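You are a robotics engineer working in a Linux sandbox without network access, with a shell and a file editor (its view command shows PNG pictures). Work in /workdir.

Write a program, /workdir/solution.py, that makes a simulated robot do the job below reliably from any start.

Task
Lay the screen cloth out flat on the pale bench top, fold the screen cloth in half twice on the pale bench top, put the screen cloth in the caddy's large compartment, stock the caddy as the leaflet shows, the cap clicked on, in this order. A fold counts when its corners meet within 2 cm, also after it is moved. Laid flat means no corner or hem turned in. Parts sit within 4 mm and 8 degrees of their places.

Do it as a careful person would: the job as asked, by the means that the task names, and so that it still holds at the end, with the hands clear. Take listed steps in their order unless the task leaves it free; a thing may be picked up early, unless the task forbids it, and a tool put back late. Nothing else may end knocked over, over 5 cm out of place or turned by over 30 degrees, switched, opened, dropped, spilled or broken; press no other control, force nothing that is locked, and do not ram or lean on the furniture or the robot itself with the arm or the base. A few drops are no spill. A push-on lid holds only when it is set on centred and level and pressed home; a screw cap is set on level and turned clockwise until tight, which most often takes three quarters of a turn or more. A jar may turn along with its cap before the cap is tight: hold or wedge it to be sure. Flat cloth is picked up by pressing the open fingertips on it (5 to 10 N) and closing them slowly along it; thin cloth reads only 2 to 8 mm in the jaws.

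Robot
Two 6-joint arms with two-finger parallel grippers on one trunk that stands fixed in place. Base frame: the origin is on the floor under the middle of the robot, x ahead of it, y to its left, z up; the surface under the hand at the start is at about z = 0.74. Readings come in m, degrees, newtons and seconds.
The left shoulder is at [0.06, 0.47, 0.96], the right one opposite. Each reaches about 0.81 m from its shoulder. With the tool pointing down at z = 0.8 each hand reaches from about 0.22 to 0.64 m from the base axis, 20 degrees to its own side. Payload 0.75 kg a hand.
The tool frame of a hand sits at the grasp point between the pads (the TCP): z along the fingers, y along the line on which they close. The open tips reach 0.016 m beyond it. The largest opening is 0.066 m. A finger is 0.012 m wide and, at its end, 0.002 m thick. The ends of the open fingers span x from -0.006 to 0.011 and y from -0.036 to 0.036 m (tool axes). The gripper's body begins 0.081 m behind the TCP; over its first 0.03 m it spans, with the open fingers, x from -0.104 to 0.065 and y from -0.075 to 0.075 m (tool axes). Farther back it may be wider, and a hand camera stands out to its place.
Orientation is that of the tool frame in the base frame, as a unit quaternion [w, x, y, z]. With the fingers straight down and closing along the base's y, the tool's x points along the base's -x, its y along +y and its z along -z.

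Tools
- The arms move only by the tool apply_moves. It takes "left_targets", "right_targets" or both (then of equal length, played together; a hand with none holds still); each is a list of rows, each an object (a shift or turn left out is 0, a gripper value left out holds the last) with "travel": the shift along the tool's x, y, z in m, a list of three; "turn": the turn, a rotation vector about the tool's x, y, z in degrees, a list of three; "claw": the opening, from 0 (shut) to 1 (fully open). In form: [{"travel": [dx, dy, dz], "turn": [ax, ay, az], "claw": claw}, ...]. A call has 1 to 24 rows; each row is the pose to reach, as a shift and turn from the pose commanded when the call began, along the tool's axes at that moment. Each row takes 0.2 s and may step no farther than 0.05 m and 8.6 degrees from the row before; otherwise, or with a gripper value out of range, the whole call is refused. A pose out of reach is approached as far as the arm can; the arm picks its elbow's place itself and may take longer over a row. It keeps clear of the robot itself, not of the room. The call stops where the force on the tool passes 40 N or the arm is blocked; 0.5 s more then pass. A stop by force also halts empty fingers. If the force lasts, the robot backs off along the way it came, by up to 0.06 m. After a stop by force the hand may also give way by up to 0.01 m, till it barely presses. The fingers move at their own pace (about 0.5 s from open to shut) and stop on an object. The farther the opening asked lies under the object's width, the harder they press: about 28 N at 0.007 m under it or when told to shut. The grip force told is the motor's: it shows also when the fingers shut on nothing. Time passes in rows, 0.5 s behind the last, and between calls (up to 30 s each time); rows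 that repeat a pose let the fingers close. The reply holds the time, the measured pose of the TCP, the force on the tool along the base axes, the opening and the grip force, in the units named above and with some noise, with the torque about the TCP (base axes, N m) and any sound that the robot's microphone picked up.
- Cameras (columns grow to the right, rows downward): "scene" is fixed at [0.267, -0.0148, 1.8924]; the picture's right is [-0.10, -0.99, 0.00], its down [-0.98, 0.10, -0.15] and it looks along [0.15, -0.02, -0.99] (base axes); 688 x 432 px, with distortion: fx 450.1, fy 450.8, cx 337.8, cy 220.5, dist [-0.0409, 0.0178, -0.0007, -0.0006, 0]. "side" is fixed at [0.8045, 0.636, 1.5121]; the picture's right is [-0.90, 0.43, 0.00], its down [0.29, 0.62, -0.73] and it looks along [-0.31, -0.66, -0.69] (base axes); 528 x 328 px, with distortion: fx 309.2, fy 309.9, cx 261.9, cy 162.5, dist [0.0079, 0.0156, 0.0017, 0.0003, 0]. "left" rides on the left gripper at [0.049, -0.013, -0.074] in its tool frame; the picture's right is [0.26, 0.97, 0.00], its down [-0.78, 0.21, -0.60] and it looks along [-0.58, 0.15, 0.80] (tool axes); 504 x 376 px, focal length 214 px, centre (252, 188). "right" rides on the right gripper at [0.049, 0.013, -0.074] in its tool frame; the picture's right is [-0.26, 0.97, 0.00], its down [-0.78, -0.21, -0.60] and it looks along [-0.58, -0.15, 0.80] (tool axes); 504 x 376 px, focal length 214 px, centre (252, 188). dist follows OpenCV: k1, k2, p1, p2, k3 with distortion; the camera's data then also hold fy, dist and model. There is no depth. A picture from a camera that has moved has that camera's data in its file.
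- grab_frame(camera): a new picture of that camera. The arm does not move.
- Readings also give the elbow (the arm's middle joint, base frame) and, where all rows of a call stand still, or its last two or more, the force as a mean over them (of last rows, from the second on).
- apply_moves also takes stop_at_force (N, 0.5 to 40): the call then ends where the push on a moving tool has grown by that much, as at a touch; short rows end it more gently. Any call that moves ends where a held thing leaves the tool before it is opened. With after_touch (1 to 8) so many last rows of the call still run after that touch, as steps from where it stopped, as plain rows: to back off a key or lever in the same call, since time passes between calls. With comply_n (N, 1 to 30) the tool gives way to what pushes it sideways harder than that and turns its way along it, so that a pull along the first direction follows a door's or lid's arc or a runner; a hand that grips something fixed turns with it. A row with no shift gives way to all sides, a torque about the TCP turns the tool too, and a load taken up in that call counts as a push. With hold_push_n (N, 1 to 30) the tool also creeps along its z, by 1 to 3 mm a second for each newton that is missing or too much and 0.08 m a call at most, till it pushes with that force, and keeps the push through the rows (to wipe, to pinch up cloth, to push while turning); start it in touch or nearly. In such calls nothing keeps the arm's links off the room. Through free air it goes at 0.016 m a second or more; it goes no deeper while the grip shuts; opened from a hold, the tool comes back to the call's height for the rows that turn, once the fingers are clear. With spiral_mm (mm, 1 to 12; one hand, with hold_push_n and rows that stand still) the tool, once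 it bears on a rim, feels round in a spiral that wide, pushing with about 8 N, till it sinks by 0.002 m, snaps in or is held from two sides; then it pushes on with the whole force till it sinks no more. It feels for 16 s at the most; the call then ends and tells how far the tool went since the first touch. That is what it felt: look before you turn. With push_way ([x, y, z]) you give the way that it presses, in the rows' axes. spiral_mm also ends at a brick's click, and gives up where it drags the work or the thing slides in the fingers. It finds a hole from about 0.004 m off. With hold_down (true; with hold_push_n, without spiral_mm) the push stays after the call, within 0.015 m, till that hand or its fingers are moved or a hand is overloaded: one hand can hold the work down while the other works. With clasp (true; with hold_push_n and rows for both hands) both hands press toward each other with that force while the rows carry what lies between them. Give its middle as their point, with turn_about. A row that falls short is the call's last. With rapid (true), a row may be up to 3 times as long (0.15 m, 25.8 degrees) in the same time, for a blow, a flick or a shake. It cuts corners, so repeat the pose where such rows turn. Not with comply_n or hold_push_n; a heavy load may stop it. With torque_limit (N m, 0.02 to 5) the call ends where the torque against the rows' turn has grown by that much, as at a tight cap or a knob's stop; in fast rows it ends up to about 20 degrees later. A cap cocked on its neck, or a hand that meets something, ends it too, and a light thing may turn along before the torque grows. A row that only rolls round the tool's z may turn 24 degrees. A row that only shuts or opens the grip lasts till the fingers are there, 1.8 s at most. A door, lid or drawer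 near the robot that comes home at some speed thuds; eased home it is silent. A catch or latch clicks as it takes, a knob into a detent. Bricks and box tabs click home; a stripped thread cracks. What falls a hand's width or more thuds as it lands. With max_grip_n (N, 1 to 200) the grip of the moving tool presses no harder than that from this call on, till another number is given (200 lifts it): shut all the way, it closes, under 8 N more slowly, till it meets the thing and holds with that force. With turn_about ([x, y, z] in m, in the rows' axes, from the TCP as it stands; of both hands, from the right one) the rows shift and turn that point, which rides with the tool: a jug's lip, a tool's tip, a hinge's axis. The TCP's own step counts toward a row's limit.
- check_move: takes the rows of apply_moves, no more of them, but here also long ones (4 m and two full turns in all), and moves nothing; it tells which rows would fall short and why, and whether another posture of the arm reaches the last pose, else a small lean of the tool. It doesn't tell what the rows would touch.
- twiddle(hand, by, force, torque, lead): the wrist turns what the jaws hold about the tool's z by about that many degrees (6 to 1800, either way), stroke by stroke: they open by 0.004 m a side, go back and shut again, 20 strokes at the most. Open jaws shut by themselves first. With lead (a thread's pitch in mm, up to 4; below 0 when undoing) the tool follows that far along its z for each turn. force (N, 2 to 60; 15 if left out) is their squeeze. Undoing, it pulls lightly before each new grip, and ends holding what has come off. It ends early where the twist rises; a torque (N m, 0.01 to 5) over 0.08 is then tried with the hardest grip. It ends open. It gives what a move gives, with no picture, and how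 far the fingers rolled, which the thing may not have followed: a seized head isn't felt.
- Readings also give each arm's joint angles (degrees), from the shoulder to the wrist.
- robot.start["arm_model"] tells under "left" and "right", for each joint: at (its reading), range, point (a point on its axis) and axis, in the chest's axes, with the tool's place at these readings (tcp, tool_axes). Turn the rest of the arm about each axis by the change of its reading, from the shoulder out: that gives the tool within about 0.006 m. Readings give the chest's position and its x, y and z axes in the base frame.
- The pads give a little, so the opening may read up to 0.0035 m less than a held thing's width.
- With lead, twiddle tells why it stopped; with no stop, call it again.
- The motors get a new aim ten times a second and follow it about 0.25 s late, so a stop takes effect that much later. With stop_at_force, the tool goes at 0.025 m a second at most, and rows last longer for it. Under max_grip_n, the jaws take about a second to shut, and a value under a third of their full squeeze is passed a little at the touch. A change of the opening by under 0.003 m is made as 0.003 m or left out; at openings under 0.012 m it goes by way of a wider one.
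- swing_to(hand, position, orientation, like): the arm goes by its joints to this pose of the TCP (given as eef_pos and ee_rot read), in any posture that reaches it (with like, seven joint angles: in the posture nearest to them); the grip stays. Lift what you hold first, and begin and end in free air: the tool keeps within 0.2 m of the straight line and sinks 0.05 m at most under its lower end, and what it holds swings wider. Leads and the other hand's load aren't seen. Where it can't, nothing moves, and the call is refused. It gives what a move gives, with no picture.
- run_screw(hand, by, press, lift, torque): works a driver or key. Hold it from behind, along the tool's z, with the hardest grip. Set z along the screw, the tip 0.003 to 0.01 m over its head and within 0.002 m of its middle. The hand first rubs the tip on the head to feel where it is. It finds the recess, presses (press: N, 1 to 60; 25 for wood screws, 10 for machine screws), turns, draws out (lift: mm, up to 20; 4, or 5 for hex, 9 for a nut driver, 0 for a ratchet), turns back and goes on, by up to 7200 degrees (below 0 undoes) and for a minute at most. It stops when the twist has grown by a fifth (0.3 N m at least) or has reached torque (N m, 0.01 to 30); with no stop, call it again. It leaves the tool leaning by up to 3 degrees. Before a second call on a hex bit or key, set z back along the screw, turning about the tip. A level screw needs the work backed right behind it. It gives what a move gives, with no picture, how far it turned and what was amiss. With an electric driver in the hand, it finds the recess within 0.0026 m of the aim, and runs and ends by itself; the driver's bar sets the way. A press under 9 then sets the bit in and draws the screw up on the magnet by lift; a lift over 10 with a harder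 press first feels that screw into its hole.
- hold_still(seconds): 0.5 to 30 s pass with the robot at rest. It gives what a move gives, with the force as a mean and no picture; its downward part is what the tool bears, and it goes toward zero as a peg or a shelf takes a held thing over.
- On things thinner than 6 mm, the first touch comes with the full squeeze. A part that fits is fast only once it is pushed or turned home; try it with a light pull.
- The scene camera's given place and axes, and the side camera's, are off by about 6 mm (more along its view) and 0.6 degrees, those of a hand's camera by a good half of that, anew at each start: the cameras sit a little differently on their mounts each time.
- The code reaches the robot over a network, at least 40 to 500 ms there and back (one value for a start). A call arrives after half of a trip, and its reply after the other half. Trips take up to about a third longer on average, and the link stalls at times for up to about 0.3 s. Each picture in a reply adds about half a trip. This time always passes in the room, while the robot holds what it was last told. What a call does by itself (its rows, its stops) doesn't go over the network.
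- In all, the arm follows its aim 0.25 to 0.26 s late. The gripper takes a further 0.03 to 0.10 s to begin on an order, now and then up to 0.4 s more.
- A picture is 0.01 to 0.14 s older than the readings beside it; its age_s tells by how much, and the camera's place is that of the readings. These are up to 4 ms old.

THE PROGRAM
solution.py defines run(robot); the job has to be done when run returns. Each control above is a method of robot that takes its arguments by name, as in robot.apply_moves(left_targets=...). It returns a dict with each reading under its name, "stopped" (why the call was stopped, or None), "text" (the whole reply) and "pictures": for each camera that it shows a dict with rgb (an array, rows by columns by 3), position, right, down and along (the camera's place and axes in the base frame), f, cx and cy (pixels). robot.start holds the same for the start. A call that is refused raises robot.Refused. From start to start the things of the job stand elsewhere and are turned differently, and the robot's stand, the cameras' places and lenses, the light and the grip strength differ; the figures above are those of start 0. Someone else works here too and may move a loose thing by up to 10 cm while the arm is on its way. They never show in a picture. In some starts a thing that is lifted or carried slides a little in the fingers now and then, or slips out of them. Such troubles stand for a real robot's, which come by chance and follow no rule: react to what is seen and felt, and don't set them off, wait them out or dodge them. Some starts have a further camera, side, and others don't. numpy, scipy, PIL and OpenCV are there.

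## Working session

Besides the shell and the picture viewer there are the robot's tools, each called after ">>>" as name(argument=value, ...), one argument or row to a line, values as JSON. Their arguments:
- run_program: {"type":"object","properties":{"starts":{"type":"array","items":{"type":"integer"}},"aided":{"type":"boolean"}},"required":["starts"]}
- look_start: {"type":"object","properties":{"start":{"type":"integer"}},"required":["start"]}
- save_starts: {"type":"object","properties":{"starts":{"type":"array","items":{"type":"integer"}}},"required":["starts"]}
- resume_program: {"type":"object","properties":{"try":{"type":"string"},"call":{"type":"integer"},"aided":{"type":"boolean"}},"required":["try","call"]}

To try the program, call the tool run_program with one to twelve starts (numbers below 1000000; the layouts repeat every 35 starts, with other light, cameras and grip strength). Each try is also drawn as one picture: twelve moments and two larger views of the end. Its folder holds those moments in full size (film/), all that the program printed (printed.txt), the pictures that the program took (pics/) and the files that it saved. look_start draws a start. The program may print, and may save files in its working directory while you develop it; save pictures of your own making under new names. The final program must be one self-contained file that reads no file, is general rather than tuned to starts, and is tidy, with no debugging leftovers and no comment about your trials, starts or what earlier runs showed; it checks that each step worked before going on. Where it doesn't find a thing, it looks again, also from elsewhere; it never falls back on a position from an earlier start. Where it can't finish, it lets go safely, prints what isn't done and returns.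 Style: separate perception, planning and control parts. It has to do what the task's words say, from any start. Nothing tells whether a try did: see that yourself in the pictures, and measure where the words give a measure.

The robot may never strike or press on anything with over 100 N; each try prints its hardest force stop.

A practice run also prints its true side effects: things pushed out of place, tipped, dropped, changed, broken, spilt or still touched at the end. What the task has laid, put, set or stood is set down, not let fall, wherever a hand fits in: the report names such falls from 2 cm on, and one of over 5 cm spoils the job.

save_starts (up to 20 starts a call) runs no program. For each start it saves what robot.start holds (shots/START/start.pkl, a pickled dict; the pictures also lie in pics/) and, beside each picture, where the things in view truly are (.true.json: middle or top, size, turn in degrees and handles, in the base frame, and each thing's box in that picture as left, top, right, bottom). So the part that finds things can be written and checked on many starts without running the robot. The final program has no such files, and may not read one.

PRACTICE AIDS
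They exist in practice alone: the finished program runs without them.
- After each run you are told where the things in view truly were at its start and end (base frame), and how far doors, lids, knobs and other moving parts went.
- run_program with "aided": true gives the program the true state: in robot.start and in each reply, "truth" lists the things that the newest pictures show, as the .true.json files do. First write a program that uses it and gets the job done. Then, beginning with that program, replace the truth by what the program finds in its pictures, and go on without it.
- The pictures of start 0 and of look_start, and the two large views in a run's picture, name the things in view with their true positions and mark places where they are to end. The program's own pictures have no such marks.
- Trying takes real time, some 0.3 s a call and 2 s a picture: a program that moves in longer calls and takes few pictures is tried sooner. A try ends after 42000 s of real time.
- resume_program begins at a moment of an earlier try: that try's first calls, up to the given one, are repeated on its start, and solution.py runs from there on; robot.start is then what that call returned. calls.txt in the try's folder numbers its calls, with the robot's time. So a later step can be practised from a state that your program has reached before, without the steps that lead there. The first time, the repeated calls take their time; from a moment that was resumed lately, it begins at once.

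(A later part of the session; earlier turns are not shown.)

View /workdir/view/m116_peeks.png

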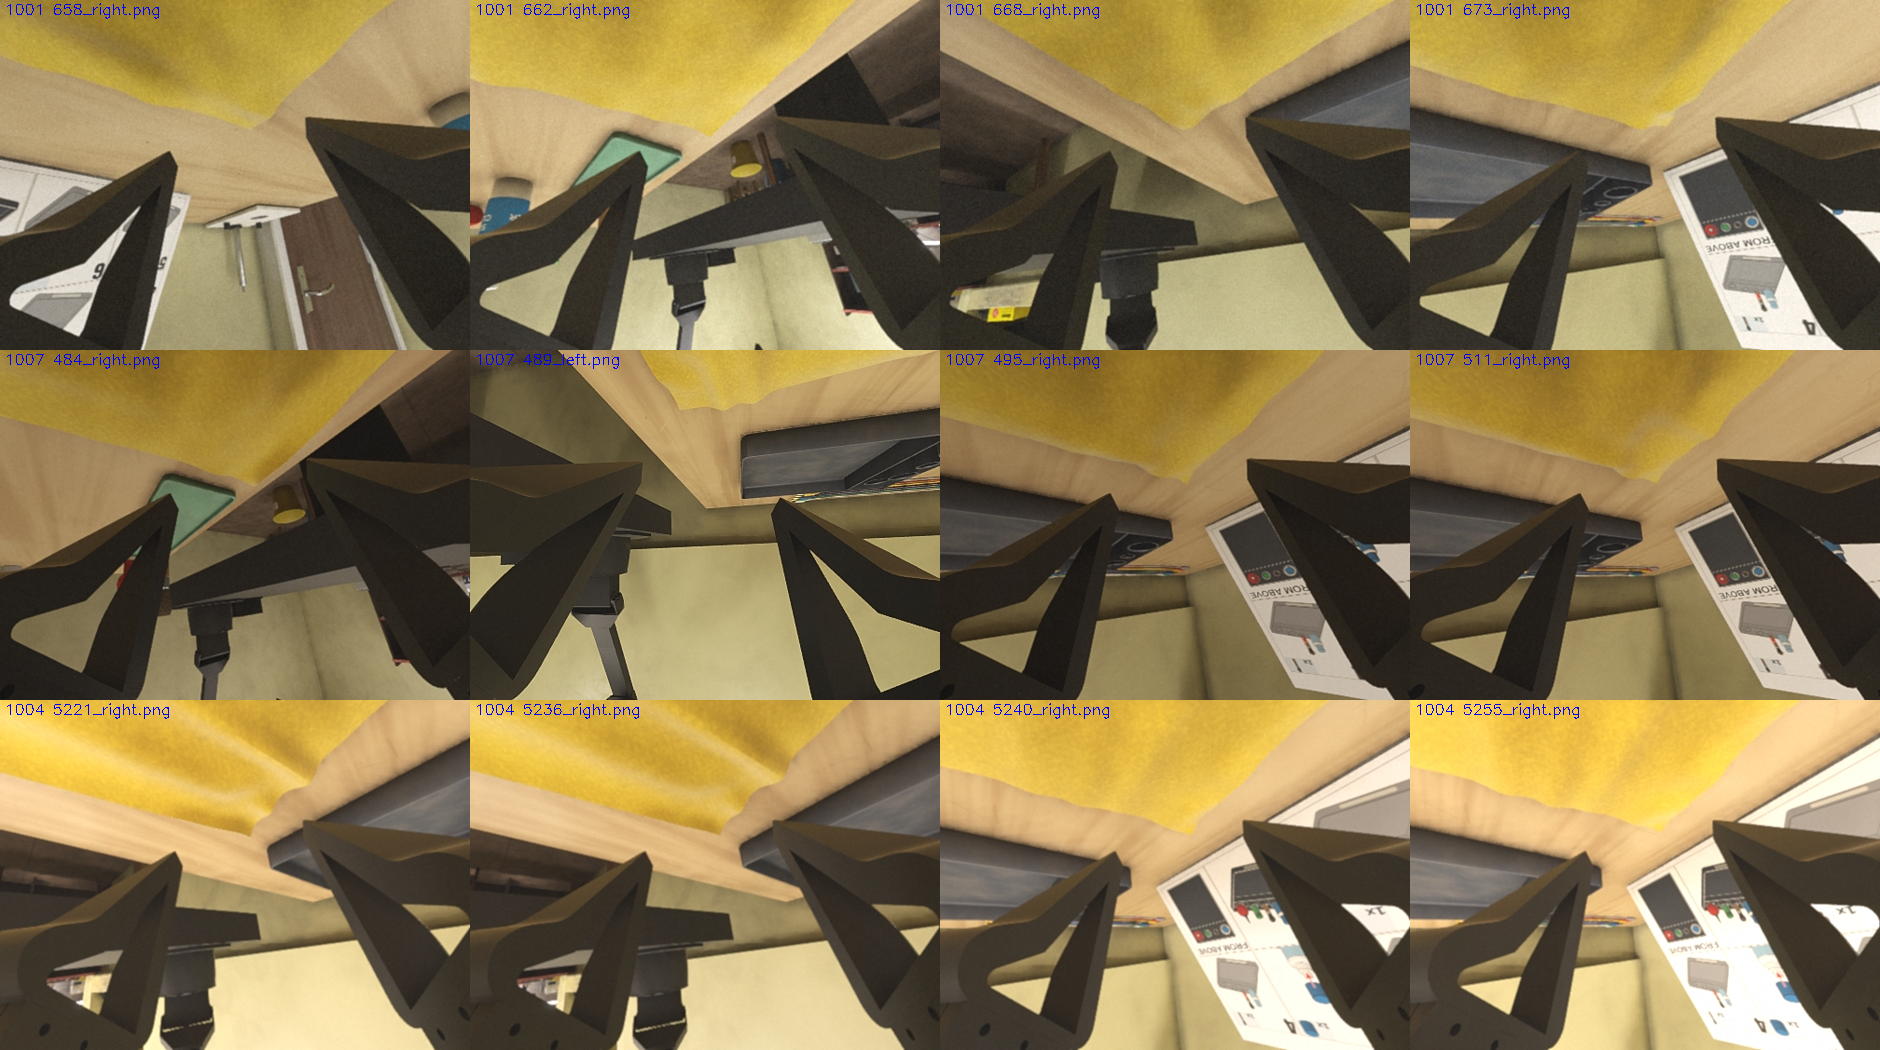

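```bash
cd /workdir/runs/116_start1003; python3 - <<'E'
import numpy as np,cv2
from PIL import Image
ims=[]
for n in ('712_left','714_scene','717_right','726_scene','729_right','753_right'):
    im=Image.open('pics/%s.png'%n).convert('RGB')
    if 'scene' in n: im=im.crop((230,150,510,360))
    im=np.array(im.resize((560,420))); cv2.putText(im,n,(4,14),0,.5,(0,0,255),1); ims.append(im)
Image.fromarray(np.vstack([np.hstack(ims[:3]),np.hstack(ims[3:])])).save('/workdir/view/m116_cap.png')
E
sed -n 676,700p calls.txt
```

```text
676 1451.2 s grab_frame
677 1451.3 s grab_frame
678 1456.0 s apply_moves
679 1456.1 s grab_frame
680 1459.1 s apply_moves
681 1460.1 s apply_moves
682 1461.1 s apply_moves
683 1462.0 s apply_moves
684 1464.4 s apply_moves
685 1465.8 s apply_moves
686 1467.9 s apply_moves
687 1470.9 s apply_moves
688 1471.0 s grab_frame
689 1471.1 s grab_frame
690 1475.6 s apply_moves
691 1475.7 s grab_frame
692 1478.7 s apply_moves
693 1479.7 s apply_moves
694 1480.7 s apply_moves
695 1481.6 s apply_moves
696 1483.6 s apply_moves
697 1485.2 s apply_moves
698 1485.2 s grab_frame
699 1490.8 s apply_moves
700 1492.4 s apply_moves
```

View /workdir/view/m116_cap.png

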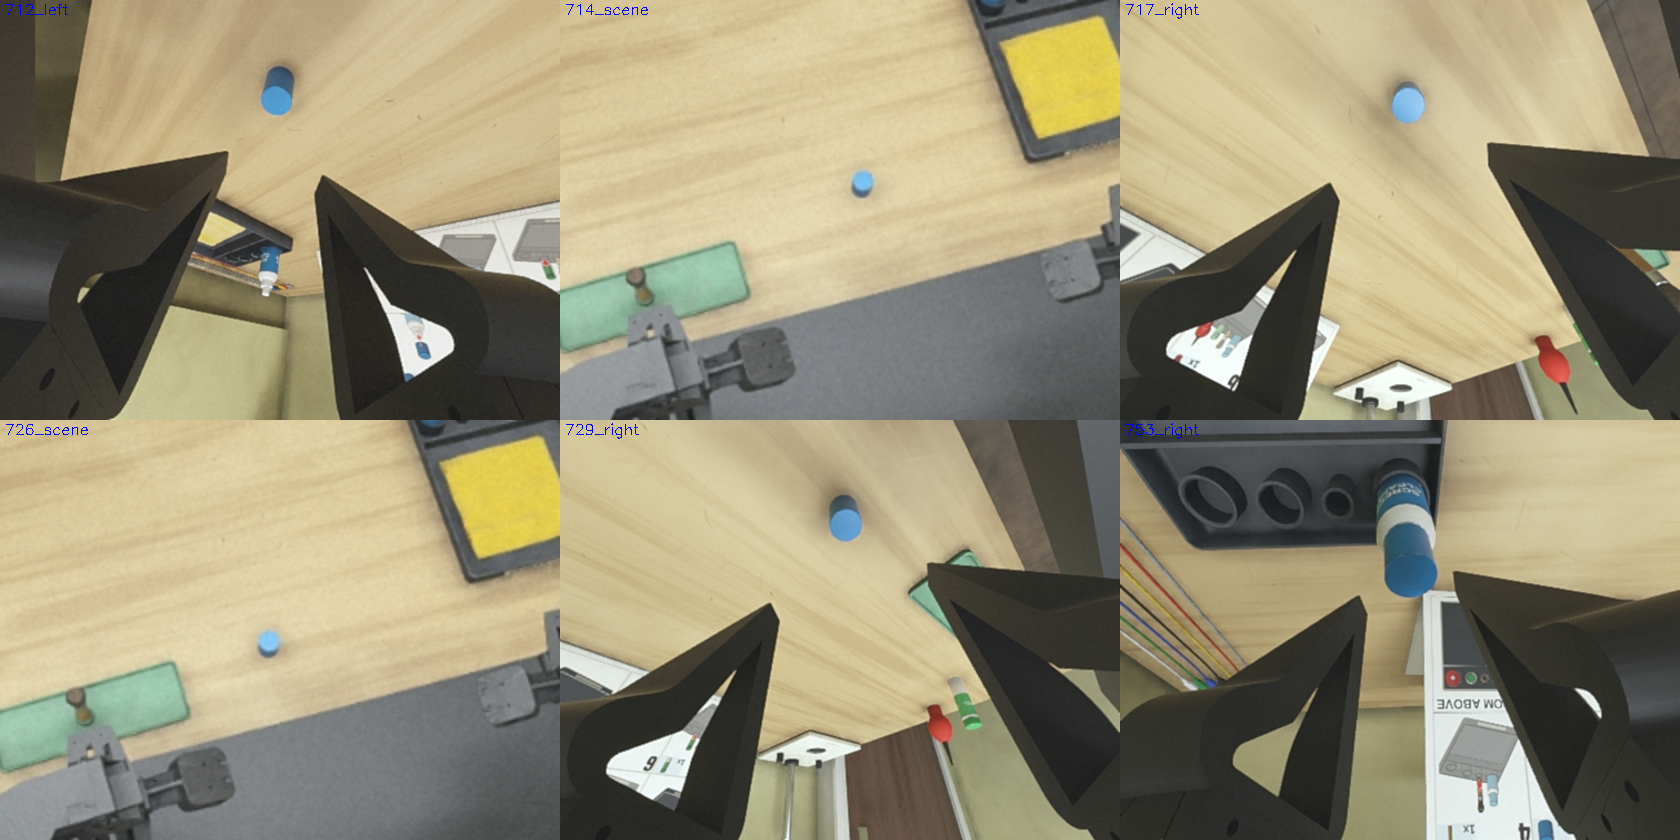

